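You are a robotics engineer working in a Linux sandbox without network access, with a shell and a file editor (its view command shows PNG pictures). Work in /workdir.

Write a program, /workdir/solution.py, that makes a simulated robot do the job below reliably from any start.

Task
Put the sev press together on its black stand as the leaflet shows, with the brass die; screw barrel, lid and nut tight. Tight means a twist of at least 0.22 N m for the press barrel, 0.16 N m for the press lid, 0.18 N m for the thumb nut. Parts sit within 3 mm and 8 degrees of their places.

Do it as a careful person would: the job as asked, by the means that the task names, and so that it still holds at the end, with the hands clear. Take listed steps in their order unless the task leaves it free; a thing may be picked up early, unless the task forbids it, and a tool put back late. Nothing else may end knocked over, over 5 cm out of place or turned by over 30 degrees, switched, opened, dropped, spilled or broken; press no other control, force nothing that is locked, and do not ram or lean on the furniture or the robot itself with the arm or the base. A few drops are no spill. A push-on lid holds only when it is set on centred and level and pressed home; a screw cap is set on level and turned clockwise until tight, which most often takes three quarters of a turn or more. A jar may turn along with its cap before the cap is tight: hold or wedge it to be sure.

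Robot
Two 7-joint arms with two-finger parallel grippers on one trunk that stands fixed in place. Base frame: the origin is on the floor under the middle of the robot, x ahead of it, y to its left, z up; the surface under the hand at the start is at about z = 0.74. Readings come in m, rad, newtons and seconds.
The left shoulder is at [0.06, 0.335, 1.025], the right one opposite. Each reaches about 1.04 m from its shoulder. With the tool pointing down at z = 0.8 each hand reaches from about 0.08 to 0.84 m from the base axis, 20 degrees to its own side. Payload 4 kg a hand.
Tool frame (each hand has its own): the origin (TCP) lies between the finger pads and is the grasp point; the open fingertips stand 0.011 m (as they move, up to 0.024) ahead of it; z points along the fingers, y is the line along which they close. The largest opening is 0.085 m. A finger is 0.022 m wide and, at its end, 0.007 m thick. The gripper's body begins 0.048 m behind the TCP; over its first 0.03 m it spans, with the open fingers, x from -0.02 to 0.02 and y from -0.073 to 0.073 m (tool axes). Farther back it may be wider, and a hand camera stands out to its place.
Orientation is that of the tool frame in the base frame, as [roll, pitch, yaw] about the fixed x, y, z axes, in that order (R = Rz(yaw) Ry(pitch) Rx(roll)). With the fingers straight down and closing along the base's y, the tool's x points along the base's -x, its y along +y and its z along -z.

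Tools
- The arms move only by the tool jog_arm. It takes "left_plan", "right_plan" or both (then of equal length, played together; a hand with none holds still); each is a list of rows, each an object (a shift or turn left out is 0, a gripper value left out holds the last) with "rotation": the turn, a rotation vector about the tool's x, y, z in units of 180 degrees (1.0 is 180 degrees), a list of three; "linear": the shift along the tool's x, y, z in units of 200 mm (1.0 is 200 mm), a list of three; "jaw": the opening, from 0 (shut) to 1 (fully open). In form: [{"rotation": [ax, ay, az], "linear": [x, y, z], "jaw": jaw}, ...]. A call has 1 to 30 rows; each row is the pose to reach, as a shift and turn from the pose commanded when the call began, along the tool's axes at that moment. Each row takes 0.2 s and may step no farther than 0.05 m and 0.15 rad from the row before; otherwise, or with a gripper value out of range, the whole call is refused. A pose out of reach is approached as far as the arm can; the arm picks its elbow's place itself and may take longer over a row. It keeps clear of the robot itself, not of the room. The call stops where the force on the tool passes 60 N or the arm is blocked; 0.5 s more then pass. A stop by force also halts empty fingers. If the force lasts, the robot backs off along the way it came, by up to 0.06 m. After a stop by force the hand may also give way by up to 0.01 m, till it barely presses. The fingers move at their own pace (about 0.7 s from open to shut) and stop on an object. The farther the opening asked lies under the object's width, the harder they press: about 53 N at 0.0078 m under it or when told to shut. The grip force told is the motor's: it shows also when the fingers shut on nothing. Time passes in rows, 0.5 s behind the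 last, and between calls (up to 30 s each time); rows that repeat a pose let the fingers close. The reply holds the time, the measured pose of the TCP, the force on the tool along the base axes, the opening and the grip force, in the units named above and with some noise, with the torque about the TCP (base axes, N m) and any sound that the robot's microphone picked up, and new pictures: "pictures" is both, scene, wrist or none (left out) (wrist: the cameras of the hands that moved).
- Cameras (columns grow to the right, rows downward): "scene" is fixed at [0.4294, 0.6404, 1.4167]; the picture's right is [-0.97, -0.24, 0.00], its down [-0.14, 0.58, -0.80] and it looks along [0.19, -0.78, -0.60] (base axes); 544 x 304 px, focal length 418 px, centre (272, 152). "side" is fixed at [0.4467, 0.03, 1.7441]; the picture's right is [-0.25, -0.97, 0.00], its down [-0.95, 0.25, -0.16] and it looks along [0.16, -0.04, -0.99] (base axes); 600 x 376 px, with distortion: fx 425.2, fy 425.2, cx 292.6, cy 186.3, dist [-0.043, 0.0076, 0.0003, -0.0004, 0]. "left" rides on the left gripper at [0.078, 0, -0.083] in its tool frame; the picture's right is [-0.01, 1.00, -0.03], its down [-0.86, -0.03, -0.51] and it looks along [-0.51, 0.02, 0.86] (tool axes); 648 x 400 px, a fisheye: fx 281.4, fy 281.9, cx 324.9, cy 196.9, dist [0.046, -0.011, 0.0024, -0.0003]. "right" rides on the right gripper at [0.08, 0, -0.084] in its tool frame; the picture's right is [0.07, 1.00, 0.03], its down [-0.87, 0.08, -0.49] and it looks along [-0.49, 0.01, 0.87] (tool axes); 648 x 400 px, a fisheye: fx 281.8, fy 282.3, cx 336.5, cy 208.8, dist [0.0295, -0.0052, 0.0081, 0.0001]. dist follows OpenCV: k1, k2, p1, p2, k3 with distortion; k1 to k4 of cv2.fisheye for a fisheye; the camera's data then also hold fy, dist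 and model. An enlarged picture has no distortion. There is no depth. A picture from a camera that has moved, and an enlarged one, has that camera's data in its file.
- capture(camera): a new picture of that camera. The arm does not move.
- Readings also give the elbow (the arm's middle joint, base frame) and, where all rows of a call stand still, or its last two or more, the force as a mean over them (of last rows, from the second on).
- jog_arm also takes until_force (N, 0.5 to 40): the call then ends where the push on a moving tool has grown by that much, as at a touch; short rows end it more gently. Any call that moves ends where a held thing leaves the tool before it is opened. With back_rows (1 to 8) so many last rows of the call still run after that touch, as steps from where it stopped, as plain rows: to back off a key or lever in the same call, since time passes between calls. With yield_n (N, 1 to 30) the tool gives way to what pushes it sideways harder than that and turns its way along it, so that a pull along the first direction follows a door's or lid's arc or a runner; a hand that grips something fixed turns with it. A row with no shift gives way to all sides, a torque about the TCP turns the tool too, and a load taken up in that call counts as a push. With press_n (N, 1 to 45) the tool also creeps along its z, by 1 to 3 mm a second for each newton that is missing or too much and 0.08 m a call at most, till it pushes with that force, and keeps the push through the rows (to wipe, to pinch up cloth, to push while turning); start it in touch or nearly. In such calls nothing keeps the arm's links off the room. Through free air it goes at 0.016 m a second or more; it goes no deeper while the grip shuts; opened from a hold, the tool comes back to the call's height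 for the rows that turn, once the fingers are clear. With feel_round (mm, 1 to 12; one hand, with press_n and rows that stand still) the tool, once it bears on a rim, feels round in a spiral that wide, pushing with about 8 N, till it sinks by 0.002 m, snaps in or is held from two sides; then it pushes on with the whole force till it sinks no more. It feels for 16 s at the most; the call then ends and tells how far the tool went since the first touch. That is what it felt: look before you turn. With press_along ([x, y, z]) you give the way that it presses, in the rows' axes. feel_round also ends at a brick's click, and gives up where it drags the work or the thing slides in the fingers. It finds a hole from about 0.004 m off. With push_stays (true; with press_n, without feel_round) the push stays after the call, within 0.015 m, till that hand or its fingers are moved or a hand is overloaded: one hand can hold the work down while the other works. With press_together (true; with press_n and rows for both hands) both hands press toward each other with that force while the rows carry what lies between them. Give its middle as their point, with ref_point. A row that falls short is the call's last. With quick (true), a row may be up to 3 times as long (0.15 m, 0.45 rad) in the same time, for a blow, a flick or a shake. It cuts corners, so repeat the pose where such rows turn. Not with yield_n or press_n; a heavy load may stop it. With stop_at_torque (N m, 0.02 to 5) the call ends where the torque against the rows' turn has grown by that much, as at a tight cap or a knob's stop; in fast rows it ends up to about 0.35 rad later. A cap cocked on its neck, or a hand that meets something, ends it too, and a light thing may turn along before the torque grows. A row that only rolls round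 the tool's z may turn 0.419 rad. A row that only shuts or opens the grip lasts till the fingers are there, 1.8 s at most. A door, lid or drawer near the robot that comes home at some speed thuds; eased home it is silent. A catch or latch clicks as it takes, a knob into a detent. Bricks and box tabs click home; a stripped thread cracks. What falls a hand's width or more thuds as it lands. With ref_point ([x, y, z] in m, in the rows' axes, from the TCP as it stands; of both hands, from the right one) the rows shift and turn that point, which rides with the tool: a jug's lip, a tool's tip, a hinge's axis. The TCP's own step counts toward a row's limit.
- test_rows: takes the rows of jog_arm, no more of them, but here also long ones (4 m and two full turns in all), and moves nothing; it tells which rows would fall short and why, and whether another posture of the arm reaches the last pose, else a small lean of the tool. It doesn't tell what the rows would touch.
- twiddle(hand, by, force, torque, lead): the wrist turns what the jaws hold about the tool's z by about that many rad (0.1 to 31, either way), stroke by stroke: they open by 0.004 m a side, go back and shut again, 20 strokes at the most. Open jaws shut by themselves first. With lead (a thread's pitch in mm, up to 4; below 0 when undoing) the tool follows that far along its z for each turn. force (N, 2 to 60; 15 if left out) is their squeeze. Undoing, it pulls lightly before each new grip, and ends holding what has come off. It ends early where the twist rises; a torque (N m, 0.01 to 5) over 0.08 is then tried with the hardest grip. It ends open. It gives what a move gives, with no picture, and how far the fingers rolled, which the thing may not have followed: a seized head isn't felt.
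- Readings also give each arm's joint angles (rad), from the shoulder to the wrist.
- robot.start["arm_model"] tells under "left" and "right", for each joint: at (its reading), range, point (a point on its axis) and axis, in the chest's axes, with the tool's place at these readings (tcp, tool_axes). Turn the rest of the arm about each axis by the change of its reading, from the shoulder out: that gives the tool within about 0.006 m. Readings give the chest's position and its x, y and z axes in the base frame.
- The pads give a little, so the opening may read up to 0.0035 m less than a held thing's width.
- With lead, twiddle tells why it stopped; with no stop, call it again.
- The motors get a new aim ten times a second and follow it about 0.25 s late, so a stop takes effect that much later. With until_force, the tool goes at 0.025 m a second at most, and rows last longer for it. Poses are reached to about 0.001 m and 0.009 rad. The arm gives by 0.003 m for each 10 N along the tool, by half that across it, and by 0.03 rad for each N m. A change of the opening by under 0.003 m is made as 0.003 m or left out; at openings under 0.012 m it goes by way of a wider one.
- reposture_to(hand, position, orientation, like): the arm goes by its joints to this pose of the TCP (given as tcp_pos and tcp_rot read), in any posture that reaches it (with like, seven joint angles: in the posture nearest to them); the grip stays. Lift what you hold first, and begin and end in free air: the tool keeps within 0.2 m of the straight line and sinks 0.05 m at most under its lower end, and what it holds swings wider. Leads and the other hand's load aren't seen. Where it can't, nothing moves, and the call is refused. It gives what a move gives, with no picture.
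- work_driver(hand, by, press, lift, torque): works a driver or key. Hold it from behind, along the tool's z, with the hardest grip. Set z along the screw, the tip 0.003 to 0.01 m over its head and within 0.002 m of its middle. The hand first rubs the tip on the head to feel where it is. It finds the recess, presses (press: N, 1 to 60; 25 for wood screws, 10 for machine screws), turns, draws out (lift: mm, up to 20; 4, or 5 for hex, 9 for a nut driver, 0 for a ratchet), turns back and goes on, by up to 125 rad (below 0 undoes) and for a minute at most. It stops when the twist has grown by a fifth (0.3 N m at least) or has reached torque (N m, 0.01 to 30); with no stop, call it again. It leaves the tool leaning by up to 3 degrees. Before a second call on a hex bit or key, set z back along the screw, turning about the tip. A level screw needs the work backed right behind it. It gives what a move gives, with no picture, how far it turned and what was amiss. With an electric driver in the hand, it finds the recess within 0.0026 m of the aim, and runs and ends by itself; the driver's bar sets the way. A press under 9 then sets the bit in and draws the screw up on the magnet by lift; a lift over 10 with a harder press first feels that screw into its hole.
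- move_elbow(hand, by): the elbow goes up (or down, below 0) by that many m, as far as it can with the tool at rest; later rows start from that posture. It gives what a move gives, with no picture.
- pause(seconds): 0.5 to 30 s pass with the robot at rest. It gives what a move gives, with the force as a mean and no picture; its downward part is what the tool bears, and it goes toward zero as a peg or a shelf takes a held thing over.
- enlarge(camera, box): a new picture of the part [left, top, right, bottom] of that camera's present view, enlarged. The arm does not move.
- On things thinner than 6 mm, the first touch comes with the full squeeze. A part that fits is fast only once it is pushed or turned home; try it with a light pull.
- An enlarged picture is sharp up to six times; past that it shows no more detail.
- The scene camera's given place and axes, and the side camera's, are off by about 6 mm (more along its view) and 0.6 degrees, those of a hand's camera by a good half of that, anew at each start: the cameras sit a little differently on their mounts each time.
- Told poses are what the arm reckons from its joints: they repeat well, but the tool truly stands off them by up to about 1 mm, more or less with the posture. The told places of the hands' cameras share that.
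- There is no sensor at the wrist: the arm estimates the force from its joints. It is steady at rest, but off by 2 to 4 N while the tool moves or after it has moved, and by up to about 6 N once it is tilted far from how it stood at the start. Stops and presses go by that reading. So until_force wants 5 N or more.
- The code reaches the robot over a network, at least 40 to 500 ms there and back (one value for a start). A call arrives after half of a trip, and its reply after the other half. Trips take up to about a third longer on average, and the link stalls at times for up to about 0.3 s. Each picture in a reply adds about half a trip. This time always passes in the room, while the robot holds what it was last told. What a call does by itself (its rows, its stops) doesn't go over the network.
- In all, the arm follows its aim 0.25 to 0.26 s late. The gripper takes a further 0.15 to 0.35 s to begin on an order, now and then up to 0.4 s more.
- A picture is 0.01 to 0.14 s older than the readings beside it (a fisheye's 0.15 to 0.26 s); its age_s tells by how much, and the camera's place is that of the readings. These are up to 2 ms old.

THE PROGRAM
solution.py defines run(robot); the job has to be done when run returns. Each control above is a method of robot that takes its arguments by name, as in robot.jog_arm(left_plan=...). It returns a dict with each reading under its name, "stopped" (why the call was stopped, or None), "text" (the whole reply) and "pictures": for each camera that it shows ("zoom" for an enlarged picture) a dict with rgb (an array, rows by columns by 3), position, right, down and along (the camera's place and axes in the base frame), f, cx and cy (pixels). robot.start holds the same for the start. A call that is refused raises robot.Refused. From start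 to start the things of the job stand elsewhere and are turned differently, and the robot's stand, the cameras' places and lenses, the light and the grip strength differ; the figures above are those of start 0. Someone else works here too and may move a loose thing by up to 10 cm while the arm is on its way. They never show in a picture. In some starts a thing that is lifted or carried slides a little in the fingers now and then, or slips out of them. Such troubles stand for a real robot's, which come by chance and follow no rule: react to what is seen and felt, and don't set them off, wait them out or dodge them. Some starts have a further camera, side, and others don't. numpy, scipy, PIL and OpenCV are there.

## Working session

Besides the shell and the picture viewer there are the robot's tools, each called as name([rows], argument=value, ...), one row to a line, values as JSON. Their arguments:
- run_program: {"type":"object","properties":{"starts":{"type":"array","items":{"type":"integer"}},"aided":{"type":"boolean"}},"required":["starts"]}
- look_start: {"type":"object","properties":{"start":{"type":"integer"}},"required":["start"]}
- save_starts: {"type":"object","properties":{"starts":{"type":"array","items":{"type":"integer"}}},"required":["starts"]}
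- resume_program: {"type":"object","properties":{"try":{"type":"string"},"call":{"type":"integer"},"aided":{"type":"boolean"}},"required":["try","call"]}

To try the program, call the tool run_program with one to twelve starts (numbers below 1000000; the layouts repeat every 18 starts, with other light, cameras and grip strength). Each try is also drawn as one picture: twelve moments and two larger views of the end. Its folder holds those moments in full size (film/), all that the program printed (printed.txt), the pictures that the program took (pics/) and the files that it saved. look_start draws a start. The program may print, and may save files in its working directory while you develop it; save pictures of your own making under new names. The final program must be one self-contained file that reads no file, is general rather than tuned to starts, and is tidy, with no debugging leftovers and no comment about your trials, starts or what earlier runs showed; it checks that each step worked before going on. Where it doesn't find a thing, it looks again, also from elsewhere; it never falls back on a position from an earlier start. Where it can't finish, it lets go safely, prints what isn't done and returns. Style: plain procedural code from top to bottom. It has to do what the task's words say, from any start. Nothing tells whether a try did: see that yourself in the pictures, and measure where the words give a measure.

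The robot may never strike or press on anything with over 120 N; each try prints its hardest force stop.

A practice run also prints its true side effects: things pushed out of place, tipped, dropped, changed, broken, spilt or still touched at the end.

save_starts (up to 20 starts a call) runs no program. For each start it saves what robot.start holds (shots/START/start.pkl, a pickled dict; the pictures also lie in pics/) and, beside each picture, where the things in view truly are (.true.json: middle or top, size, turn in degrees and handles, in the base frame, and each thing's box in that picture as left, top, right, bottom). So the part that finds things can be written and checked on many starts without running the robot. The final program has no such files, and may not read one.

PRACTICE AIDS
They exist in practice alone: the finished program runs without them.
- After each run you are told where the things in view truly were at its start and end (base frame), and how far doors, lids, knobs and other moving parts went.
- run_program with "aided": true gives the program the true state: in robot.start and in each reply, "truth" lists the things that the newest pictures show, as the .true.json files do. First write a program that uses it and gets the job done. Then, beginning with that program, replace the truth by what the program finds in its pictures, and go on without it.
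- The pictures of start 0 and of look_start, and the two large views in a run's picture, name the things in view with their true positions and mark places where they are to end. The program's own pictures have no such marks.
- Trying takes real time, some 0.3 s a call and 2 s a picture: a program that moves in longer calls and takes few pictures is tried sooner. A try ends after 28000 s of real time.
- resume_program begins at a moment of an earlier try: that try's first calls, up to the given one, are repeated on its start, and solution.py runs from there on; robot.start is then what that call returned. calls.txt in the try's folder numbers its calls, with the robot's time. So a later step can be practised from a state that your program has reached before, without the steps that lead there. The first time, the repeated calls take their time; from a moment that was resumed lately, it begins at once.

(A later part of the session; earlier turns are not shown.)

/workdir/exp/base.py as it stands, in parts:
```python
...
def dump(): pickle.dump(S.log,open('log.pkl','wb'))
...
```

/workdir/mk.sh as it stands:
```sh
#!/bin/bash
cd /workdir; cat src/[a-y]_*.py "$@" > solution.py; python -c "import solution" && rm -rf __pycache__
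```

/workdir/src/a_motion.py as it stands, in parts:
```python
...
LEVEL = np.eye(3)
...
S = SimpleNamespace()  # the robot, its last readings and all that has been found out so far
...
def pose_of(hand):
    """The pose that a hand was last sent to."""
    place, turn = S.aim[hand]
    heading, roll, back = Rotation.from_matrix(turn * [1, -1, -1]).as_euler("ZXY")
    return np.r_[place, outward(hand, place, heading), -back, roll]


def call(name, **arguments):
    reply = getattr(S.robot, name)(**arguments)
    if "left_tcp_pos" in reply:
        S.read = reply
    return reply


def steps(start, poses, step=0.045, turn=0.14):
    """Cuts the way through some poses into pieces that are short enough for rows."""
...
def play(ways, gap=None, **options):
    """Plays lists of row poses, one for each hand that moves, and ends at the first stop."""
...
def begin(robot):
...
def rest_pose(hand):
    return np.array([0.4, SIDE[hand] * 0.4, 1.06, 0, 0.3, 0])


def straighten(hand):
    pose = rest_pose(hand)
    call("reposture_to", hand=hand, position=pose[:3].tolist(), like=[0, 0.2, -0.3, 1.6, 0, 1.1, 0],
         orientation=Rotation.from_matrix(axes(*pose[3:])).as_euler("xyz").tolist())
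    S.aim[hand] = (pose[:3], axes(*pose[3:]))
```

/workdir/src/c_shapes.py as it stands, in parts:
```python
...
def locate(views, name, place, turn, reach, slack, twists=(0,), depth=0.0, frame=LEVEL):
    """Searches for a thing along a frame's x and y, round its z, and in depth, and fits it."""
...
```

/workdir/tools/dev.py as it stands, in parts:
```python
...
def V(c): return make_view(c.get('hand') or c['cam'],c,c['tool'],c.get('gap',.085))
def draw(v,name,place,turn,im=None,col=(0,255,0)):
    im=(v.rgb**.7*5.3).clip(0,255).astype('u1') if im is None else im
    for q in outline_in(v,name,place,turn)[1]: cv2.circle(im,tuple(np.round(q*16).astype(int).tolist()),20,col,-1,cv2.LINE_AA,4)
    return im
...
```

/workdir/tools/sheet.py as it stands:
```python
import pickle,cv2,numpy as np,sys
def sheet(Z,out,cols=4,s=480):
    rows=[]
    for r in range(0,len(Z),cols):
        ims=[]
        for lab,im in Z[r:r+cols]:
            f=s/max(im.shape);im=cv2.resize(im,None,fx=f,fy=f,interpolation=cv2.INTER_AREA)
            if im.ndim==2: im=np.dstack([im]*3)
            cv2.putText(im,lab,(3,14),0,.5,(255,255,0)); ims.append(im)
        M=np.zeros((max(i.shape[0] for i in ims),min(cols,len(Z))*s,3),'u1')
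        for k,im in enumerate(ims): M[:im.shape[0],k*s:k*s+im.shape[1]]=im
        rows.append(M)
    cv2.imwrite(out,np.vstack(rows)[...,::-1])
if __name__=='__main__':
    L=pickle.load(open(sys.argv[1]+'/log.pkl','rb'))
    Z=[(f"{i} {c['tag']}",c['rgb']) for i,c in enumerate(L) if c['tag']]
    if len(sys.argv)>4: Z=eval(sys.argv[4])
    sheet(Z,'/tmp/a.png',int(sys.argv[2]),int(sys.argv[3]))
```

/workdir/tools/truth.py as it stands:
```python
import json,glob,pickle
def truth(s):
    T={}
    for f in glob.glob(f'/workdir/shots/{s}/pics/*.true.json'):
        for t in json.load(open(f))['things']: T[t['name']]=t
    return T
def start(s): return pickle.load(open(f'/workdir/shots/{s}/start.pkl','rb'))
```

run_program(starts=[0,1,3,8,14,16], aided=true)

```text
start 0: the program ran to its end; ended at 478 s after 196 calls; force stops 0; side effects: none; picture: runs/020_start0/film.png
truly, at the start (base frame, m): fine sev die middle [0.563, 0.061, 0.745], turned -4.0 degrees; sealing ring middle [0.779, -0.19, 0.744], turned 43.0 degrees; press plunger middle [0.579, -0.04, 0.818], turned 28.0 degrees; rubber buffer middle [0.504, -0.128, 0.747], turned -121.0 degrees; press handle middle [0.676, -0.208, 0.749], turned 25.0 degrees; steel washer middle [0.813, 0.058, 0.755], turned -103.0 degrees; press barrel middle [0.75, 0.161, 0.769], turned 156.0 degrees; press lid middle [0.581, -0.195, 0.749], turned -12.0 degrees; thumb nut middle [0.64, 0.054, 0.746], turned -4.0 degrees; star die middle [0.581, 0.133, 0.745], turned -91.0 degrees; ribbon die middle [0.591, 0.273, 0.745], turned -54.0 degrees; wide spacer middle [0.633, 0.376, 0.752], turned -109.0 degrees; narrow spacer middle [0.691, 0.331, 0.746], turned -97.0 degrees
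truly, at the end (base frame, m): fine sev die middle [0.692, -0.059, 0.824], turned -41.0 degrees; sealing ring middle [0.744, -0.175, 0.754], turned 49.0 degrees; press plunger middle [0.579, -0.04, 0.818], turned 28.0 degrees; rubber buffer middle [0.504, -0.128, 0.747], turned -121.0 degrees; press handle middle [0.675, -0.208, 0.749], turned 25.0 degrees; steel washer middle [0.813, 0.058, 0.755], turned -103.0 degrees; press barrel middle [0.75, 0.161, 0.769], turned 156.0 degrees; press lid middle [0.581, -0.195, 0.749], turned -12.0 degrees; thumb nut middle [0.64, 0.054, 0.746], turned -4.0 degrees; end collar middle [0.609, 0.456, 0.744], turned -82.0 degrees; wide spacer middle [0.633, 0.376, 0.752], turned -109.0 degrees; ribbon die middle [0.591, 0.273, 0.745], turned -54.0 degrees; end collar middle [0.658, 0.538, 0.744], turned -120.0 degrees; narrow spacer middle [0.691, 0.331, 0.746], turned -97.0 degrees; wide spacer middle [0.71, 0.479, 0.752], turned -84.0 degrees; narrow spacer middle [0.718, 0.413, 0.746], turned -86.0 degrees
the ring does not show in the fingers; trying again
the ring does not show in the fingers; trying again
Not done: ring, barrel, plunger, lid, buffer, handle, washer, nut (the ring is nowhere to be seen).

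start 1: the program ran to its end; ended at 704 s after 325 calls; force stops 0; side effects: none; picture: runs/020_start1/film.png
truly, at the start (base frame, m): fine sev die middle [0.758, -0.184, 0.745], turned 122.0 degrees; sealing ring middle [0.497, 0.084, 0.744], turned 13.0 degrees; press plunger middle [0.673, -0.12, 0.818], turned 163.0 degrees; rubber buffer middle [0.569, 0.005, 0.747], turned 135.0 degrees; press handle middle [0.505, -0.278, 0.749], turned 168.0 degrees; steel washer middle [0.463, -0.015, 0.755], turned 128.0 degrees; press barrel middle [0.717, 0.239, 0.768], turned -176.0 degrees; press lid middle [0.57, 0.147, 0.749], turned -175.0 degrees; thumb nut middle [0.789, 0.003, 0.746], turned -177.0 degrees; washer rest middle [0.468, -0.012, 0.747], turned -49.0 degrees; star die middle [0.543, 0.256, 0.745], turned -106.0 degrees; ribbon die middle [0.568, 0.324, 0.745], turned -49.0 degrees; wide spacer middle [0.535, 0.418, 0.752], turned -95.0 degrees
truly, at the end (base frame, m): fine sev die middle [0.667, 0.061, 0.824], turned 154.0 degrees; sealing ring middle [0.506, 0.087, 0.744], turned 10.0 degrees; press plunger middle [0.673, -0.12, 0.818], turned 163.0 degrees; rubber buffer middle [0.569, 0.005, 0.747], turned 135.0 degrees; press handle middle [0.505, -0.278, 0.749], turned 168.0 degrees; steel washer middle [0.463, -0.015, 0.755], turned 128.0 degrees; press barrel middle [0.717, 0.239, 0.768], turned -176.0 degrees; press lid middle [0.57, 0.147, 0.749], turned -175.0 degrees; thumb nut middle [0.789, 0.003, 0.746], turned -177.0 degrees; wide spacer middle [0.535, 0.418, 0.752], turned -95.0 degrees; ribbon die middle [0.568, 0.324, 0.745], turned -49.0 degrees; star die middle [0.543, 0.256, 0.745], turned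 -106.0 degrees; narrow spacer middle [0.619, 0.447, 0.746], turned -45.0 degrees; end collar middle [0.576, 0.567, 0.744], turned -50.0 degrees; end collar middle [0.524, 0.635, 0.744], turned -110.0 degrees; narrow spacer middle [0.634, 0.537, 0.746], turned -76.0 degrees
the ring does not show in the fingers; trying again
the right arm fell short; trying again
the ring does not show in the fingers; trying again
the ring does not show in the fingers; trying again
the ring does not show in the fingers; trying again
the ring does not show in the fingers; trying again
the ring does not show in the fingers; trying again
the ring does not show in the fingers; trying again
Not done: ring, barrel, plunger, lid, buffer, handle, washer, nut (the ring could not be fitted).

start 3: the program ran to its end; ended at 370 s after 120 calls; force stops 0; side effects: none; picture: runs/020_start3/film.png
truly, at the start (base frame, m): fine sev die middle [0.457, -0.198, 0.744], turned -30.0 degrees; sealing ring middle [0.482, 0.077, 0.743], turned -146.0 degrees; press plunger middle [0.522, -0.288, 0.817], turned 155.0 degrees; rubber buffer middle [0.656, -0.326, 0.746], turned -65.0 degrees; press handle middle [0.656, -0.168, 0.748], turned -90.0 degrees; steel washer middle [0.662, 0.323, 0.754], turned -56.0 degrees; press barrel middle [0.696, 0.165, 0.768], turned 129.0 degrees; press lid middle [0.497, -0.095, 0.748], turned -123.0 degrees; thumb nut middle [0.468, 0.153, 0.745], turned 156.0 degrees; star die middle [0.525, 0.206, 0.744], turned -148.0 degrees; ribbon die middle [0.511, 0.288, 0.744], turned -77.0 degrees; wide spacer middle [0.537, 0.4, 0.751], turned -151.0 degrees; washer rest middle [0.662, 0.323, 0.746], turned -56.0 degrees; narrow spacer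 middle [0.634, 0.417, 0.745], turned -81.0 degrees; end collar middle [0.552, 0.489, 0.743], turned -82.0 degrees; knurled nut middle [0.747, 0.382, 0.744], turned -58.0 degrees
truly, at the end (base frame, m): fine sev die middle [0.457, -0.198, 0.744], turned -30.0 degrees; sealing ring middle [0.482, 0.077, 0.743], turned -146.0 degrees; press plunger middle [0.522, -0.288, 0.817], turned 155.0 degrees; rubber buffer middle [0.656, -0.326, 0.746], turned -65.0 degrees; press handle middle [0.656, -0.168, 0.748], turned -90.0 degrees; steel washer middle [0.662, 0.323, 0.754], turned -56.0 degrees; press barrel middle [0.696, 0.165, 0.768], turned 129.0 degrees; press lid middle [0.497, -0.095, 0.748], turned -123.0 degrees; thumb nut middle [0.468, 0.153, 0.745], turned 156.0 degrees; wide spacer middle [0.537, 0.4, 0.751], turned -151.0 degrees; ribbon die middle [0.511, 0.288, 0.744], turned -77.0 degrees; end collar middle [0.552, 0.489, 0.743], turned -82.0 degrees; star die middle [0.525, 0.206, 0.744], turned -148.0 degrees; narrow spacer middle [0.634, 0.417, 0.745], turned -81.0 degrees; end collar middle [0.533, 0.593, 0.743], turned -119.0 degrees; narrow spacer middle [0.641, 0.47, 0.745], turned -97.0 degrees
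the right arm fell short; trying again
the right arm fell short; trying again
the right arm was stopped on its way: stopped in row 5 (right hand): the arm was blocked (upper arm on something outside); the commanded pose is now the measured one; trying again
the right arm fell short; trying again
the right arm fell short; trying again
the right arm fell short; trying again
the right arm fell short; trying again
the right arm fell short; trying again
Not done: die, ring, barrel, plunger, lid, buffer, handle, washer, nut (the die could not be fitted).

start 8: the program ran to its end; ended at 523 s after 156 calls; force stops 0; side effects: none; picture: runs/020_start8/film.png
truly, at the start (base frame, m): fine sev die middle [0.704, -0.218, 0.755], turned 145.0 degrees; sealing ring middle [0.611, -0.258, 0.753], turned 158.0 degrees; press plunger middle [0.604, -0.348, 0.827], turned -134.0 degrees; rubber buffer middle [0.491, 0.071, 0.756], turned -123.0 degrees; press handle middle [0.753, -0.158, 0.758], turned -68.0 degrees; steel washer middle [0.623, -0.121, 0.764], turned 78.0 degrees; press barrel middle [0.771, 0.327, 0.778], turned -144.0 degrees; press lid middle [0.571, 0.02, 0.758], turned 81.0 degrees; thumb nut middle [0.633, 0.108, 0.755], turned -171.0 degrees; washer rest middle [0.626, -0.122, 0.756], turned -90.0 degrees; ribbon die middle [0.565, 0.283, 0.755], turned -94.0 degrees; star die middle [0.645, 0.169, 0.755], turned -28.0 degrees; wide spacer middle [0.634, 0.374, 0.761], turned -75.0 degrees
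truly, at the end (base frame, m): fine sev die middle [0.486, -0.119, 0.755], turned 174.0 degrees; sealing ring middle [0.611, -0.258, 0.753], turned 158.0 degrees; press plunger middle [0.604, -0.348, 0.827], turned -134.0 degrees; rubber buffer middle [0.491, 0.071, 0.756], turned -123.0 degrees; press handle middle [0.753, -0.158, 0.758], turned -68.0 degrees; steel washer middle [0.623, -0.121, 0.764], turned 78.0 degrees; press barrel middle [0.771, 0.327, 0.778], turned -144.0 degrees; press lid middle [0.571, 0.02, 0.758], turned 81.0 degrees; thumb nut middle [0.633, 0.108, 0.755], turned -171.0 degrees; ribbon die middle [0.565, 0.283, 0.755], turned -94.0 degrees; end collar middle [0.59, 0.481, 0.753], turned -131.0 degrees; wide spacer middle [0.634, 0.374, 0.761], turned -75.0 degrees; end collar middle [0.581, 0.546, 0.753], turned -92.0 degrees; narrow spacer middle [0.699, 0.384, 0.755], turned -49.0 degrees; wide spacer middle [0.637, 0.611, 0.761], turned -46.0 degrees
the right arm fell short; trying again
the right arm fell short; trying again
the right arm fell short; trying again
the right arm fell short; trying again
the right arm fell short; trying again
the right arm fell short; trying again
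the right arm fell short; trying again
the right arm fell short; trying again
Not done: die, ring, barrel, plunger, lid, buffer, handle, washer, nut (the die could not be fitted).

start 14: the program ran to its end; ended at 818 s after 339 calls; force stops 0; side effects: none; picture: runs/020_start14/film.png
truly, at the start (base frame, m): fine sev die middle [0.662, 0.099, 0.74], turned -148.0 degrees; sealing ring middle [0.741, -0.191, 0.738], turned -67.0 degrees; press plunger middle [0.564, -0.359, 0.812], turned 56.0 degrees; rubber buffer middle [0.62, -0.164, 0.741], turned 56.0 degrees; press handle middle [0.524, -0.151, 0.743], turned 127.0 degrees; steel washer middle [0.464, 0.068, 0.749], turned -117.0 degrees; press barrel middle [0.894, 0.173, 0.763], turned 91.0 degrees; press lid middle [0.64, -0.272, 0.743], turned -9.0 degrees; thumb nut middle [0.739, -0.081, 0.74], turned -10.0 degrees; washer rest middle [0.464, 0.068, 0.741], turned -118.0 degrees; star die middle [0.55, 0.145, 0.74], turned -78.0 degrees; ribbon die middle [0.563, 0.277, 0.74], turned -109.0 degrees; wide spacer middle [0.605, 0.337, 0.746], turned -81.0 degrees
truly, at the end (base frame, m): fine sev die middle [0.664, -0.047, 0.819], turned -159.0 degrees; sealing ring middle [0.703, -0.162, 0.738], turned -76.0 degrees; press plunger middle [0.564, -0.359, 0.812], turned 56.0 degrees; rubber buffer middle [0.62, -0.164, 0.741], turned 56.0 degrees; press handle middle [0.524, -0.151, 0.743], turned 127.0 degrees; steel washer middle [0.464, 0.068, 0.749], turned -117.0 degrees; press barrel middle [0.894, 0.173, 0.763], turned 91.0 degrees; press lid middle [0.64, -0.272, 0.743], turned -9.0 degrees; thumb nut middle [0.362, -0.14, 0.74], turned 71.0 degrees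; end collar middle [0.547, 0.496, 0.738], turned -143.0 degrees; end collar middle [0.593, 0.426, 0.738], turned -71.0 degrees; wide spacer middle [0.605, 0.337, 0.746], turned -81.0 degrees; ribbon die middle [0.563, 0.277, 0.74], turned -109.0 degrees; narrow spacer middle [0.638, 0.388, 0.74], turned -95.0 degrees; wide spacer middle [0.608, 0.548, 0.746], turned -135.0 degrees; star die middle [0.55, 0.145, 0.74], turned -78.0 degrees
the ring does not show in the fingers; trying again
the ring does not show in the fingers; trying again
the ring does not show in the fingers; trying again
the ring does not show in the fingers; trying again
the ring does not show in the fingers; trying again
the ring does not show in the fingers; trying again
the ring does not show in the fingers; trying again
the ring does not show in the fingers; trying again
Not done: ring, barrel, plunger, lid, buffer, handle, washer, nut (the ring could not be fitted).

start 16: the program ran to its end; ended at 70 s after 35 calls; force stops 0; side effects: none; picture: runs/020_start16/film.png
truly, at the start (base frame, m): fine sev die middle [0.46, 0.019, 0.754], turned 162.0 degrees; sealing ring middle [0.457, 0.099, 0.752], turned 48.0 degrees; press plunger middle [0.754, 0.007, 0.826], turned -151.0 degrees; rubber buffer middle [0.778, -0.29, 0.755], turned -43.0 degrees; press handle middle [0.577, -0.168, 0.757], turned 69.0 degrees; steel washer middle [0.528, 0.077, 0.763], turned -64.0 degrees; press barrel middle [0.676, 0.238, 0.777], turned 129.0 degrees; press lid middle [0.522, -0.152, 0.757], turned 160.0 degrees; thumb nut middle [0.692, -0.071, 0.754], turned 158.0 degrees; star die middle [0.481, 0.276, 0.754], turned -98.0 degrees; washer rest middle [0.524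, 0.075, 0.755], turned -77.0 degrees; ribbon die middle [0.586, 0.371, 0.754], turned -61.0 degrees; wide spacer middle [0.543, 0.441, 0.76], turned -87.0 degrees; narrow spacer middle [0.616, 0.473, 0.754], turned -91.0 degrees; end collar middle [0.543, 0.513, 0.752], turned -139.0 degrees; knurled nut middle [0.667, 0.488, 0.754], turned -64.0 degrees
truly, at the end (base frame, m): fine sev die middle [0.46, 0.019, 0.754], turned 162.0 degrees; sealing ring middle [0.457, 0.099, 0.752], turned 48.0 degrees; press plunger middle [0.754, 0.007, 0.826], turned -151.0 degrees; rubber buffer middle [0.778, -0.29, 0.755], turned -43.0 degrees; press handle middle [0.577, -0.168, 0.757], turned 69.0 degrees; steel washer middle [0.528, 0.077, 0.763], turned -64.0 degrees; press barrel middle [0.676, 0.238, 0.777], turned 129.0 degrees; press lid middle [0.522, -0.152, 0.757], turned 160.0 degrees; thumb nut middle [0.692, -0.071, 0.754], turned 158.0 degrees; wide spacer middle [0.543, 0.441, 0.76], turned -87.0 degrees; star die middle [0.481, 0.276, 0.754], turned -98.0 degrees; end collar middle [0.543, 0.513, 0.752], turned -139.0 degrees; ribbon die middle [0.586, 0.371, 0.754], turned -61.0 degrees; narrow spacer middle [0.616, 0.473, 0.754], turned -91.0 degrees; end collar middle [0.555, 0.587, 0.752], turned -85.0 degrees; washer rest middle [0.524, 0.075, 0.755], turned -77.0 degrees
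                ~~~~~~~~~~^^
  File "solution.py", line 1323, in take_stock
    views = look_round(SURVEY_SHIFTS[0])
  File "solution.py", line 814, in look_round
    views = survey(shift)
  File "solution.py", line 623, in survey
    park(hand)
    ~~~~^^^^^^
  File "solution.py", line 609, in park
    play({hand: route(hand, pose_of(hand), rest_pose(hand), riding(hand, gap_of(hand)))})
                ~~~~~^^^^^^^^^^^^^^^^^^^^^^^^^^^^^^^^^^^^^^^^^^^^^^^^^^^^^^^^^^^^^^^^^^
  File "solution.py", line 581, in route
    while clearance(within_reach(hand, pose), points) < 0.02 and pose[2] < S.table + 0.42:
          ~~~~~~~~~^^^^^^^^^^^^^^^^^^^^^^^^^^^^^^^^^^
  File "solution.py", line 573, in clearance
    return np.sqrt((S.room[rows, columns] ** 2 + above ** 2).min())
                    ^^^^^^
AttributeError: 'types.SimpleNamespace' object has no attribute 'room'. Did you mean: 'robot'?
```

```bash
cd /workdir; cut -c1-220 runs/020_start0/log.txt | head -52; echo; cut -c1-260 runs/020_start3/log.txt | sed -n 7,24p; echo; cut -c1-260 runs/020_start8/log.txt | sed -n 8,22p; grep '>>' runs/020_start16/log.txt | cut -c1-260
```

```text
c6 v7 t23 stand [0.6925 -0.0589 0.8246] 0.8464 0.7372
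c21 v15 t43 mount scores [0.9281 0.929 0.9594 0.8189 0.924 0.9774 0.9294]
c21 v15 t43 mount left [0.11 -0.67 1.6 1.24 2.24 2.42] [0.6923 -0.0598 0.8191]
c34 v21 t65 mount scores [0.8439 0.8623 0.9441 0.9777 0.9836 0.9833 0.9836]
c34 v21 t65 mount right [-3.46 -1.74 5.07 0.45 4.82 -11.02] [0.6922 -0.0592 0.8189]
c39 v29 t82 stock {'die': [np.float64(0.76)], 'ring': [np.float64(0.76)], 'barrel': [np.float64(0.5)], 'plunger': [np.float64(0.51)], 'lid': [np.float64(0.84)], 'buffer': [np.float64(0.71)], 'handle': [np.float64(0.8)], 
c39 v29 t82 ===== die real 111 cpu 28
c47 v37 t131 guess die 0 [0.5646 0.0617 0.7442] 0.7653 0.7653
c50 v38 t144    true die [0.563, 0.061, 0.745] 0 -4
c52 v39 t148    true die [0.563, 0.061, 0.745] 0 -4
c52 v39 t148 inspect die [0.8395 0.968 0.1113] 0 [0.5647 0.0607 0.746] -0
c52 v39 t148 plan die True right 0.4436 [0.5633 0.0582 0.7687 1.065 0.3 0] [0.6897 -0.0603 0.8801 0.4111 0.3003 0] 0.02
c55 v39 t159 test every row is in reach
c56 v39 t159 test every row is in reach
c58 v40 t166    true die [0.563, 0.061, 0.745] 0 -4
c58 v40 t166 last look die 0.7527 [-1.128 0.7317 -0.2321]
c59 v40 t167 settle 0 [-0.1061 0.278 0.1004]
c61 v40 t170 grip die 0.0448 16.1
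c63 v41 t174    true die [0.665, -0.1, 0.857] 0 -41
c63 v41 t174 aim neck 0.9857 [-0.5821 -0.0075 -0.1283]
c65 v42 t175    true die [0.692, -0.06, 0.857] 0 -41
c65 v42 t175 load die 0.6622 0.363 0.0448
c65 v42 t175   change [0.1437 0.2594 0.4479] 0.0006 mid [0.6921 -0.0591 0.8568]
c69 v42 t180 settle 3 [-0.9301 -0.2187 -0.1933]
c70 v42 t182 down die 0.0799 None [-0.7, -0.6, 3.4]
c74 v43 t186    true die [0.692, -0.059, 0.824] 0 -41
c76 v44 t188    true die [0.692, -0.059, 0.824] 0 -41
c76 v44 t188 on press die 0.7077 [-0.07 0.64 78.72] 0.0088 0
c76 v44 t188 ===== ring real 186 cpu 38
c81 v52 t203 guess ring 0 [0.7805 -0.189 0.7441] 0.7576 0.7576
c84 v53 t217    true ring [0.779, -0.19, 0.744] 0 43
c86 v54 t220    true ring [0.779, -0.19, 0.744] 0 43
c86 v54 t220 inspect ring [0.7137] 0 [0.7801 -0.1897 0.7441] -0
c86 v54 t220 plan ring True right 0.1452 [0.7779 -0.1902 0.7642 0.1993 0.3 0] [0.6902 -0.0601 0.884 0.4111 0.3001 0] 0.0219
c87 v54 t220 test every row is in reach
c88 v54 t220 test every row is in reach
c90 v55 t225    true ring [0.779, -0.19, 0.744] 0 43
c90 v55 t225 last look ring 0.6668 [-0.8883 0.3751 -0.1424]
c94 v55 t229 settle 3 [-0.0994 -0.219 -0.8414]
c96 v55 t232 grip ring 0.0524 0.8
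c98 v56 t235    true ring [0.779, -0.191, 0.744] 0 43
c98 v56 t235 aim die 0.7701 [-0.0675 0.204 0.093]
c100 v57 t237    true ring [0.779, -0.191, 0.744] 0 43
c100 v57 t237 load ring 0.1979 0.3172 0.052
c100 v57 t237 TROUBLE the ring does not show in the fingers
c112 v65 t267 guess ring 0 [0.7799 -0.1898 0.7436] 0.7597 0.7597
c115 v66 t282    true ring [0.779, -0.191, 0.744] 0 43
c117 v67 t285    true ring [0.779, -0.191, 0.744] 0 43
c117 v67 t285 inspect ring [0.8642] 0 [0.7796 -0.1899 0.7436] 0.0007
c117 v67 t285 plan ring True right 0.1451 [0.7773 -0.1904 0.7637 0.1992 0.3 0] [0.6902 -0.0601 0.884 0.4111 0.2999 0] 0.0223
c118 v67 t285 test every row is in reach
c119 v67 t285 test every row is in reach

c39 v29 t76 ===== die real 108 cpu 29
c47 v37 t125 guess die 0 [0.4554 -0.1972 0.7448] 0.7985 0.7985
c50 v38 t139    true die [0.457, -0.198, 0.744] 0 -30
c51 v38 t141    >> ['right hand out of reach, approached as far as the arm can: row 4 (row 4: joint 4 at its end (1 is at the shoulder); short by 0.004 m and 0.0 rad)']
c51 v38 t141 TROUBLE the right arm fell short
c56 v46 t152 guess die 0 [0.4566 -0.1968 0.7437] 0.8032 0.8032
c59 v47 t165    true die [0.457, -0.198, 0.744] 0 -30
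c60 v47 t168    >> ['right hand out of reach, approached as far as the arm can: row 4 (row 4: joint 4 at its end (1 is at the shoulder); short by 0.003 m and 0.0 rad)']
c60 v47 t168 TROUBLE the right arm fell short
c65 v55 t180 guess die 0 [0.4558 -0.1959 0.7448] 0.7863 0.7863
c69 v56 t198    true die [0.457, -0.198, 0.744] 0 -30
c70 v56 t202    >> ['right hand out of reach, approached as far as the arm can: row 5 (row 5: joint 4 at its end (1 is at the shoulder); short by 0.024 m and 0.035 rad)', 'the right upper arm leant on something, up to 33 N', 'stops so far: 1', 'stopped in row 
c70 v56 t202 TROUBLE the right arm was stopped on its way: stopped in row 5 (right hand): the arm was blocked (upper arm on something outside); the commanded pose is now the measured one
c71 v56 t204    >> ['the right upper arm leant on something, up to 112 N', 'hardest press of base, trunk or arm so far: 107 N', 'stops so far: 2', 'stopped in row 3 (right hand): the arm was blocked (upper arm on something outside); the commanded pose is now t
c72 v56 t210    >> ['hardest press of base, trunk or arm so far: 107 N', 'stops so far: 2']
c73 v56 t213    >> ['hardest press of base, trunk or arm so far: 107 N', 'stops so far: 2']
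c74 v58 t215    >> ['hardest press of base, trunk or arm so far: 107 N', 'stops so far: 2']
c75 v60 t217    >> ['hardest press of base, trunk or arm so far: 107 N', 'stops so far: 2']

c47 v37 t141 guess die 0 [0.7045 -0.2216 0.7508] 0.7921 0.7921
c50 v38 t155    true die [0.704, -0.218, 0.755] 0 145
c52 v39 t158    true die [0.704, -0.218, 0.755] 0 145
c52 v39 t158 inspect die [0.5832 0.731 0.1] 0 [0.7056 -0.2213 0.7511] -0
c52 v39 t158 plan die True right 0.2264 [0.7036 -0.2233 0.7738 0.7741 0.3 0] [0.741 0.0085 0.887 0.468 0.3003 0] 0.0194
c53 v39 t158 test every row is in reach
c54 v39 t158 test every row is in reach
c56 v40 t164    true die [0.704, -0.218, 0.755] 0 145
c56 v40 t164 last look die 0.409 [-2.17 0.51 0.04]
c60 v40 t170 settle 3 [0.4229 -0.6847 -0.2999]
c62 v40 t173 grip die 0.0439 21.6
c64 v41 t176    true die [0.719, -0.031, 0.868] 0 128
c64 v41 t176 aim neck 0.7151 [0.3356 1.055 0.1236]
c66 v42 t179    true die [0.746, 0.012, 0.868] 0 128
c66 v42 t179 load die 0.7332 0.7292 0.0439
c35 v21 t69    >> ['the right upper arm leant on something, up to 20 N', 'stops so far: 1', 'stopped in row 11 (right hand): the arm was blocked (upper arm on something outside); the commanded pose is now the measured one']
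```

```bash
cd /workdir && cut -c1-240 runs/020_start8/log.txt | sed -n '1,6p;23,34p'; grep -h '>>' runs/020_start{8,1,14,0}/log.txt | cut -c1-200 | sed 's/^c[0-9]* v[0-9]* t[0-9]* *//' | sort | uniq -c | sort -rn | head -8; ls runs/020_start3/film runs/020_start3; sed -n '69,73p' runs/020_start3/calls.txt; grep -h 'end real' runs/020*/log.txt
```

```text
c6 v7 t26 stand [0.743 0.012 0.8256] 0.8632 0.7284
c21 v15 t49 mount scores [0.9255 0.677 0.9814 0.945 0.944 0.9808 0.6417]
c21 v15 t49 mount left [1.03 -1.94 -1.33 -5.48 -5.23 -2.87] [0.7429 0.0124 0.8216]
c34 v21 t73 mount scores [0.8875 0.9695 0.9409 0.9892 0.9911 0.9928 0.7526]
c34 v21 t73 mount right [4.25 2.12 -0.19 -6.24 -5.66 3.64] [0.7435 0.0098 0.8258]
c39 v29 t90 stock {'die': [np.float64(0.79)], 'ring': [np.float64(0.85)], 'barrel': [np.float64(0.52)], 'plunger': [np.float64(0.37)], 'lid': [np.float64(0.85)], 'buffer': [np.float64(0.75)], 'handle': [np.float64(0.78)], 'washer': [np.floa
c66 v42 t179   change [3.51 0.43 -3.59] 0.0058 mid [0.7457 0.0113 0.8685]
c70 v42 t184 settle 3 [-0.3171 -0.1095 0.1561]
c71 v42 t186    >> ["stopped in row 4 (right hand): the force on the tool changed by as much as was asked; the commanded pose now lies on the row's line, as far along as the tool go"]
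c71 v42 t186 down die 0.0856 stopped in row 4 (right hand): the force on the tool changed by as much as was asked; the commanded pose now lies on the row's line, as far along as the tool got [-0.4, -0.2, 1.6]
c72 v42 t194    >> ['the right tool went since the first touch: [0.0008, 0.0086, -0.0002]']
c72 v42 t194 felt 0.0853 None
c73 v42 t195 down die 0.0852 None [-0.8, 0.2, 11.9]
c74 v42 t205    >> ['the right tool went since the first touch: [-0.0023, 0.0066, -0.0001]']
c74 v42 t205 felt 0.0851 None
c75 v42 t207    >> ["stopped in row 4 (right hand): the force on the tool changed by as much as was asked; the commanded pose now lies on the row's line, as far along as the tool go"]
c75 v42 t207 down die 0.0852 stopped in row 4 (right hand): the force on the tool changed by as much as was asked; the commanded pose now lies on the row's line, as far along as the tool got [0.8, -0.4, 1.2]
c76 v42 t224    >> ['the right tool went since the first touch: [0.0005, -0.0027, -0.0005]']
    182 >> ['hardest press of base, trunk or arm so far: 69 N', 'stops so far: 1']
    160 >> ['stops so far: 1']
      4 >> ['right hand out of reach, approached as far as the arm can: row 5 (row 5: joint 4 at its end (1 is at the shoulder); short by 0.007 m and 0.0 rad)']
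      2 >> ["stopped in row 4 (right hand): the force on the tool changed by as much as was asked; the commanded pose now lies on the row's line, as far along as the tool go"]
      1 >> ['the right upper arm leant on something, up to 9 N', 'stops so far: 1']
      1 >> ['the right upper arm leant on something, up to 72 N', 'hardest press of base, trunk or arm so far: 69 N', 'stops so far: 1', 'stopped in row 9 (right hand): the arm was blocked (up
      1 >> ['the right upper arm leant on something, up to 59 N', 'hardest press of base, trunk or arm so far: 69 N', 'stops so far: 1']
      1 >> ['the right upper arm leant on something, up to 53 N', 'hardest press of base, trunk or arm so far: 69 N', 'stops so far: 1']
runs/020_start3:
calls.txt
film
film.png
log.txt
pics
printed.txt
solution.py
state.pkl
views.pkl

runs/020_start3/film:
00_0s.png
01_21s.png
02_40s.png
03_53s.png
04_74s.png
05_116s.png
06_147s.png
07_191s.png
08_231s.png
09_259s.png
10_310s.png
11_370s.png
69 198.5 s enlarge
70 202.3 s jog_arm
71 204.2 s jog_arm
72 210.5 s reposture_to
73 213.1 s jog_arm
c196 v112 t477 end real 428 cpu 84
c325 v148 t704 end real 627 cpu 121
c339 v159 t818 end real 696 cpu 124
c35 v21 t69 end real 50 cpu 5
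c120 v101 t370 end real 378 cpu 97
c156 v105 t522 end real 515 cpu 93
```

View /workdir/runs/020_start16/film.png

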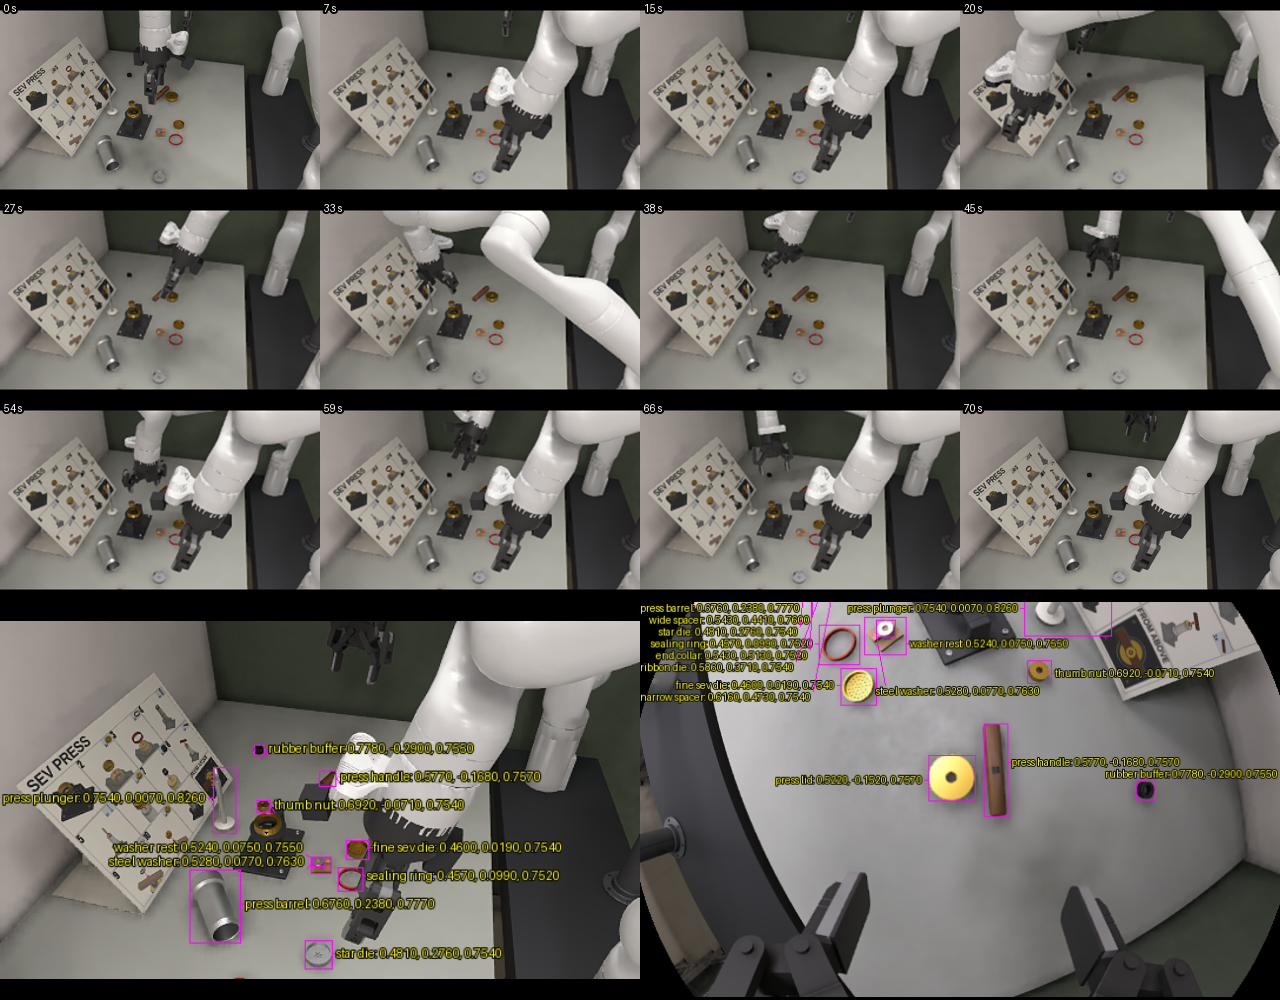

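```bash
cd /workdir && cat >> tools/dev.py <<'E'
def load_views(run):
    L=[]
    with open(f'/workdir/runs/{run}/views.pkl','rb') as f:
        while True:
            try: L.append(pickle.load(f))
            except EOFError: return L
def W(c,mount=None):
    c=dict(c); c['rgb']=cv2.imdecode(c['rgb'],1); S.mount[c['hand']]=c['mount'] if mount is None else mount
    return V(c)
def pic(v): return (v.rgb**.7*5.3).clip(0,255).astype('u1')
E
cat > /tmp/t11.py <<'E'
exec(open('tools/dev.py').read())
L=load_views('020_start8'); Z=[]; neck=np.array([0.743,0.012,0.8256])
for i in (10,11,12,15,16,21):
    v=W(L[i]); f=locate([v], "neck", neck, LEVEL, 0.014, [0.004, 0.004, 0.01, 0.003, 0.003, 0.003], depth=0.024)
    print(i,f.score,(f.place-neck)*1e3,(v.eye-neck)*1e3); Z.append((str(i),draw(v,'neck',f.place,f.turn)))
L=load_views('020_start0')
for i in (55,len(L)-9): Z.append((str(i),pic(W(L[i]))))
sheet(Z,'/tmp/a.png',4,420)
E
python /tmp/t11.py; grep -h "grip ring" runs/020*/log.txt | cut -d' ' -f6- | tr '\n' ';'; sed -n '53,$p' runs/020_start0/log.txt | cut -c1-150 | grep -v 'test\|settle' | head -30
```

```text
10 0.6764246273175548 [-2.06  1.14 -2.63] [-76.5  30.9 259.7]
11 0.9814202943067641 [ 1.16 -0.62  1.31] [-12.6  27.4 260.1]
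12 0.9449896377084288 [ 1.17 -0.16  0.97] [ -0.3   0.8 330. ]
15 0.6375002757890592 [-1.75  1.11 -2.68] [-76.1  41.5 259.7]
16 0.9695168724556007 [1.02 2.19 1.58] [-79.2 -46.9 260.1]
21 0.7498555267923745 [-3.87 -6.33 -1.46] [-90.5 -39.9 260.5]
0.0524 0.8;0.0524 1.6;0.0512 0.1;0.0515 1.2;0.0515 0.7;0.0515 0.8;0.0512 0.1;0.0515 0.3;0.0515 1.1;0.0515 0.2;0.0516 2.4;0.0516 0.8;0.052 1;0.0516 0.4;0.0516 0.3;0.0516 0.5;0.052 0.7;0.0516 0.5;c121 v68 t290    true ring [0.779, -0.191, 0.744] 0 43
c121 v68 t290 last look ring 0.6395 [-0.9715 0.1004 -0.1114]
c124 v68 t294 grip ring 0.0524 1.6
c126 v69 t297    true ring [0.744, -0.175, 0.754] 22 49
c126 v69 t297 aim die 0.767 [-0.1889 0.3682 0.1362]
c128 v70 t299    true ring [0.744, -0.175, 0.754] 22 49
c128 v70 t299 load ring 0.1855 0.3107 0.052
c128 v70 t299 TROUBLE the ring does not show in the fingers
c140 v78 t331 guess ring 0 [0.7459 -0.1734 0.7444] 0.5742 0.5742
c144 v79 t351    true ring [0.744, -0.175, 0.754] 22 49
c146 v80 t354    true ring [0.744, -0.175, 0.754] 22 49
c146 v80 t354 inspect ring [0.4122] 0 [0.7445 -0.1745 0.7443] -0
c146 v80 t354 guess ring 0 [0.5914 0.2727 0.7445] 0.6836 0.4734
c149 v81 t360    true ring [0.744, -0.175, 0.754] 22 49
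c151 v82 t364    true ring [0.744, -0.175, 0.754] 22 49
c151 v82 t364 inspect ring [0.3925] 0 [0.5926 0.2735 0.7444] 0.0006
c151 v82 t364 guess ring 0 [0.7805 0.5557 0.7442] 0.2557 0.2045
c153 v83 t369    true ring [0.744, -0.175, 0.754] 22 49
c155 v84 t371    true ring [0.744, -0.175, 0.754] 22 49
c155 v84 t371 inspect ring [0.1111] 0 [0.7815 0.5677 0.7441] -0
c160 v92 t384 guess ring 0 [0.5932 0.2738 0.746] 0.7094 0.5379
c163 v93 t398    true ring [0.744, -0.175, 0.754] 22 49
c165 v94 t400    true ring [0.744, -0.175, 0.754] 22 49
c165 v94 t400 inspect ring [0.4054] 0 [0.5929 0.2736 0.7445] -0.0001
c165 v94 t400 guess ring 0 [0.7497 -0.1747 0.7443] 0.4542 0.4104
c168 v95 t407    true ring [0.744, -0.175, 0.754] 22 49
c170 v96 t410    true ring [0.744, -0.175, 0.754] 22 49
c170 v96 t410 inspect ring [0.3955] 0 [0.7461 -0.1735 0.7438] 0
c170 v96 t410 guess ring 0 [0.7534 0.5708 0.7442] 0.319 0.319
c174 v97 t423    true ring [0.744, -0.175, 0.754] 22 49
```

View /tmp/a.png

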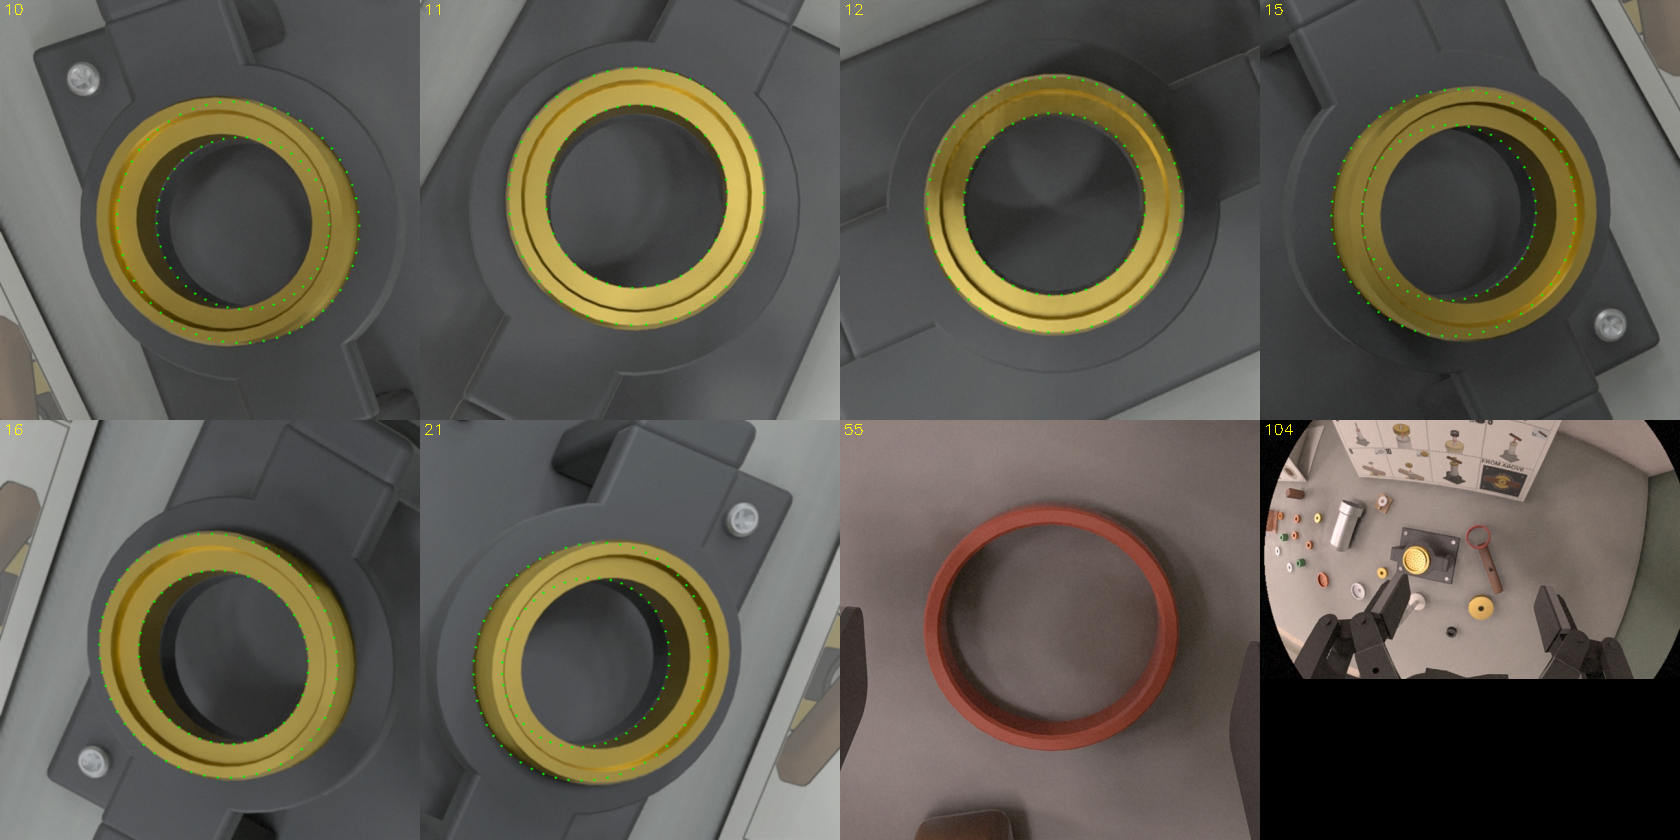

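```bash
cd /workdir && cat > exp/s3.py <<'E'


def run(robot):
    begin(robot); D=[]; h='left'
    straighten('right'); straighten(h)
    def rec(tag): D.append((tag,pose_of(h),S.read[h+'_joint angles'],S.read[h+'_elbow'],S.read['t']))
    rec('0'); R=rest_pose(h); b=-.45
    for P in ([.6,.1,.95,b-1.5,.3,0],[.6,.1,.95,b,.5,0],[.6,.1,.95,b+1.5,.3,0],R,'up',[.6,.1,.95,b-1.5,.3,0],R,'up',[.55,.2,.9,1.9,-.75,0],[.65,.05,1.0,-1.5,.87,0],R,'up',[.7,.2,.9,0,.45,0],[.62,.05,1.0,2,-1.17,0],R,'up'):
        if isinstance(P,str): call('move_elbow',hand=h,by=.3); rec('up'); continue
        W=steps(pose_of(h),[np.array(P,float)])
        for k in range(0,len(W),4): play({h:W[k:k+4]}); rec('m')
        play({h:W[-1:]*5}); rec('still')
    pickle.dump(D,open('d.pkl','wb'))
E
sed -i 's/np.array(\[0.4, SIDE\[hand\] \* 0.4, 1.06, 0, 0.3, 0\])/np.array([0.45, SIDE[hand] * 0.3, 1.06, 0, 0.3, 0])/' src/a_motion.py; ./mk.sh exp/log.py exp/s3.py
```

```text
(no output)
```

run_program(starts=[13], aided=true)

```text
start 13: the program ran to its end; ended at 102 s after 64 calls; force stops 0; side effects: none; picture: runs/021_start13/film.png
truly, at the start (base frame, m): fine sev die middle [0.639, 0.427, 0.741], turned 179.0 degrees; sealing ring middle [0.771, 0.222, 0.739], turned -163.0 degrees; press plunger middle [0.671, -0.201, 0.813], turned 112.0 degrees; rubber buffer middle [0.456, 0.081, 0.742], turned -95.0 degrees; press handle middle [0.76, -0.058, 0.744], turned -69.0 degrees; steel washer middle [0.479, -0.059, 0.75], turned -125.0 degrees; press barrel middle [0.623, 0.198, 0.764], turned 9.0 degrees; press lid middle [0.639, -0.023, 0.744], turned 29.0 degrees; thumb nut middle [0.646, -0.146, 0.741], turned 57.0 degrees; washer rest middle [0.481,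 -0.06, 0.742], turned -136.0 degrees; star die middle [0.523, 0.281, 0.741], turned -72.0 degrees; ribbon die middle [0.584, 0.342, 0.741], turned -102.0 degrees; wide spacer middle [0.507, 0.459, 0.747], turned -38.0 degrees; narrow spacer middle [0.569, 0.495, 0.741], turned -53.0 degrees; end collar middle [0.516, 0.554, 0.739], turned -104.0 degrees; narrow spacer middle [0.586, 0.549, 0.741], turned -39.0 degrees
truly, at the end (base frame, m): fine sev die middle [0.639, 0.427, 0.741], turned 179.0 degrees; sealing ring middle [0.771, 0.222, 0.739], turned -163.0 degrees; press plunger middle [0.671, -0.201, 0.813], turned 112.0 degrees; rubber buffer middle [0.456, 0.081, 0.742], turned -95.0 degrees; press handle middle [0.76, -0.058, 0.744], turned -69.0 degrees; steel washer middle [0.479, -0.059, 0.75], turned -125.0 degrees; press barrel middle [0.623, 0.198, 0.764], turned 9.0 degrees; press lid middle [0.639, -0.023, 0.744], turned 29.0 degrees; thumb nut middle [0.646, -0.146, 0.741], turned 57.0 degrees; star die middle [0.523, 0.281, 0.741], turned -72.0 degrees; ribbon die middle [0.584, 0.342, 0.741], turned -102.0 degrees; wide spacer middle [0.507, 0.459, 0.747], turned -38.0 degrees; narrow spacer middle [0.569, 0.495, 0.741], turned -53.0 degrees; washer rest middle [0.481, -0.06, 0.742], turned -136.0 degrees; end collar middle [0.516, 0.554, 0.739], turned -104.0 degrees; narrow spacer middle [0.586, 0.549, 0.741], turned -39.0 degrees
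```

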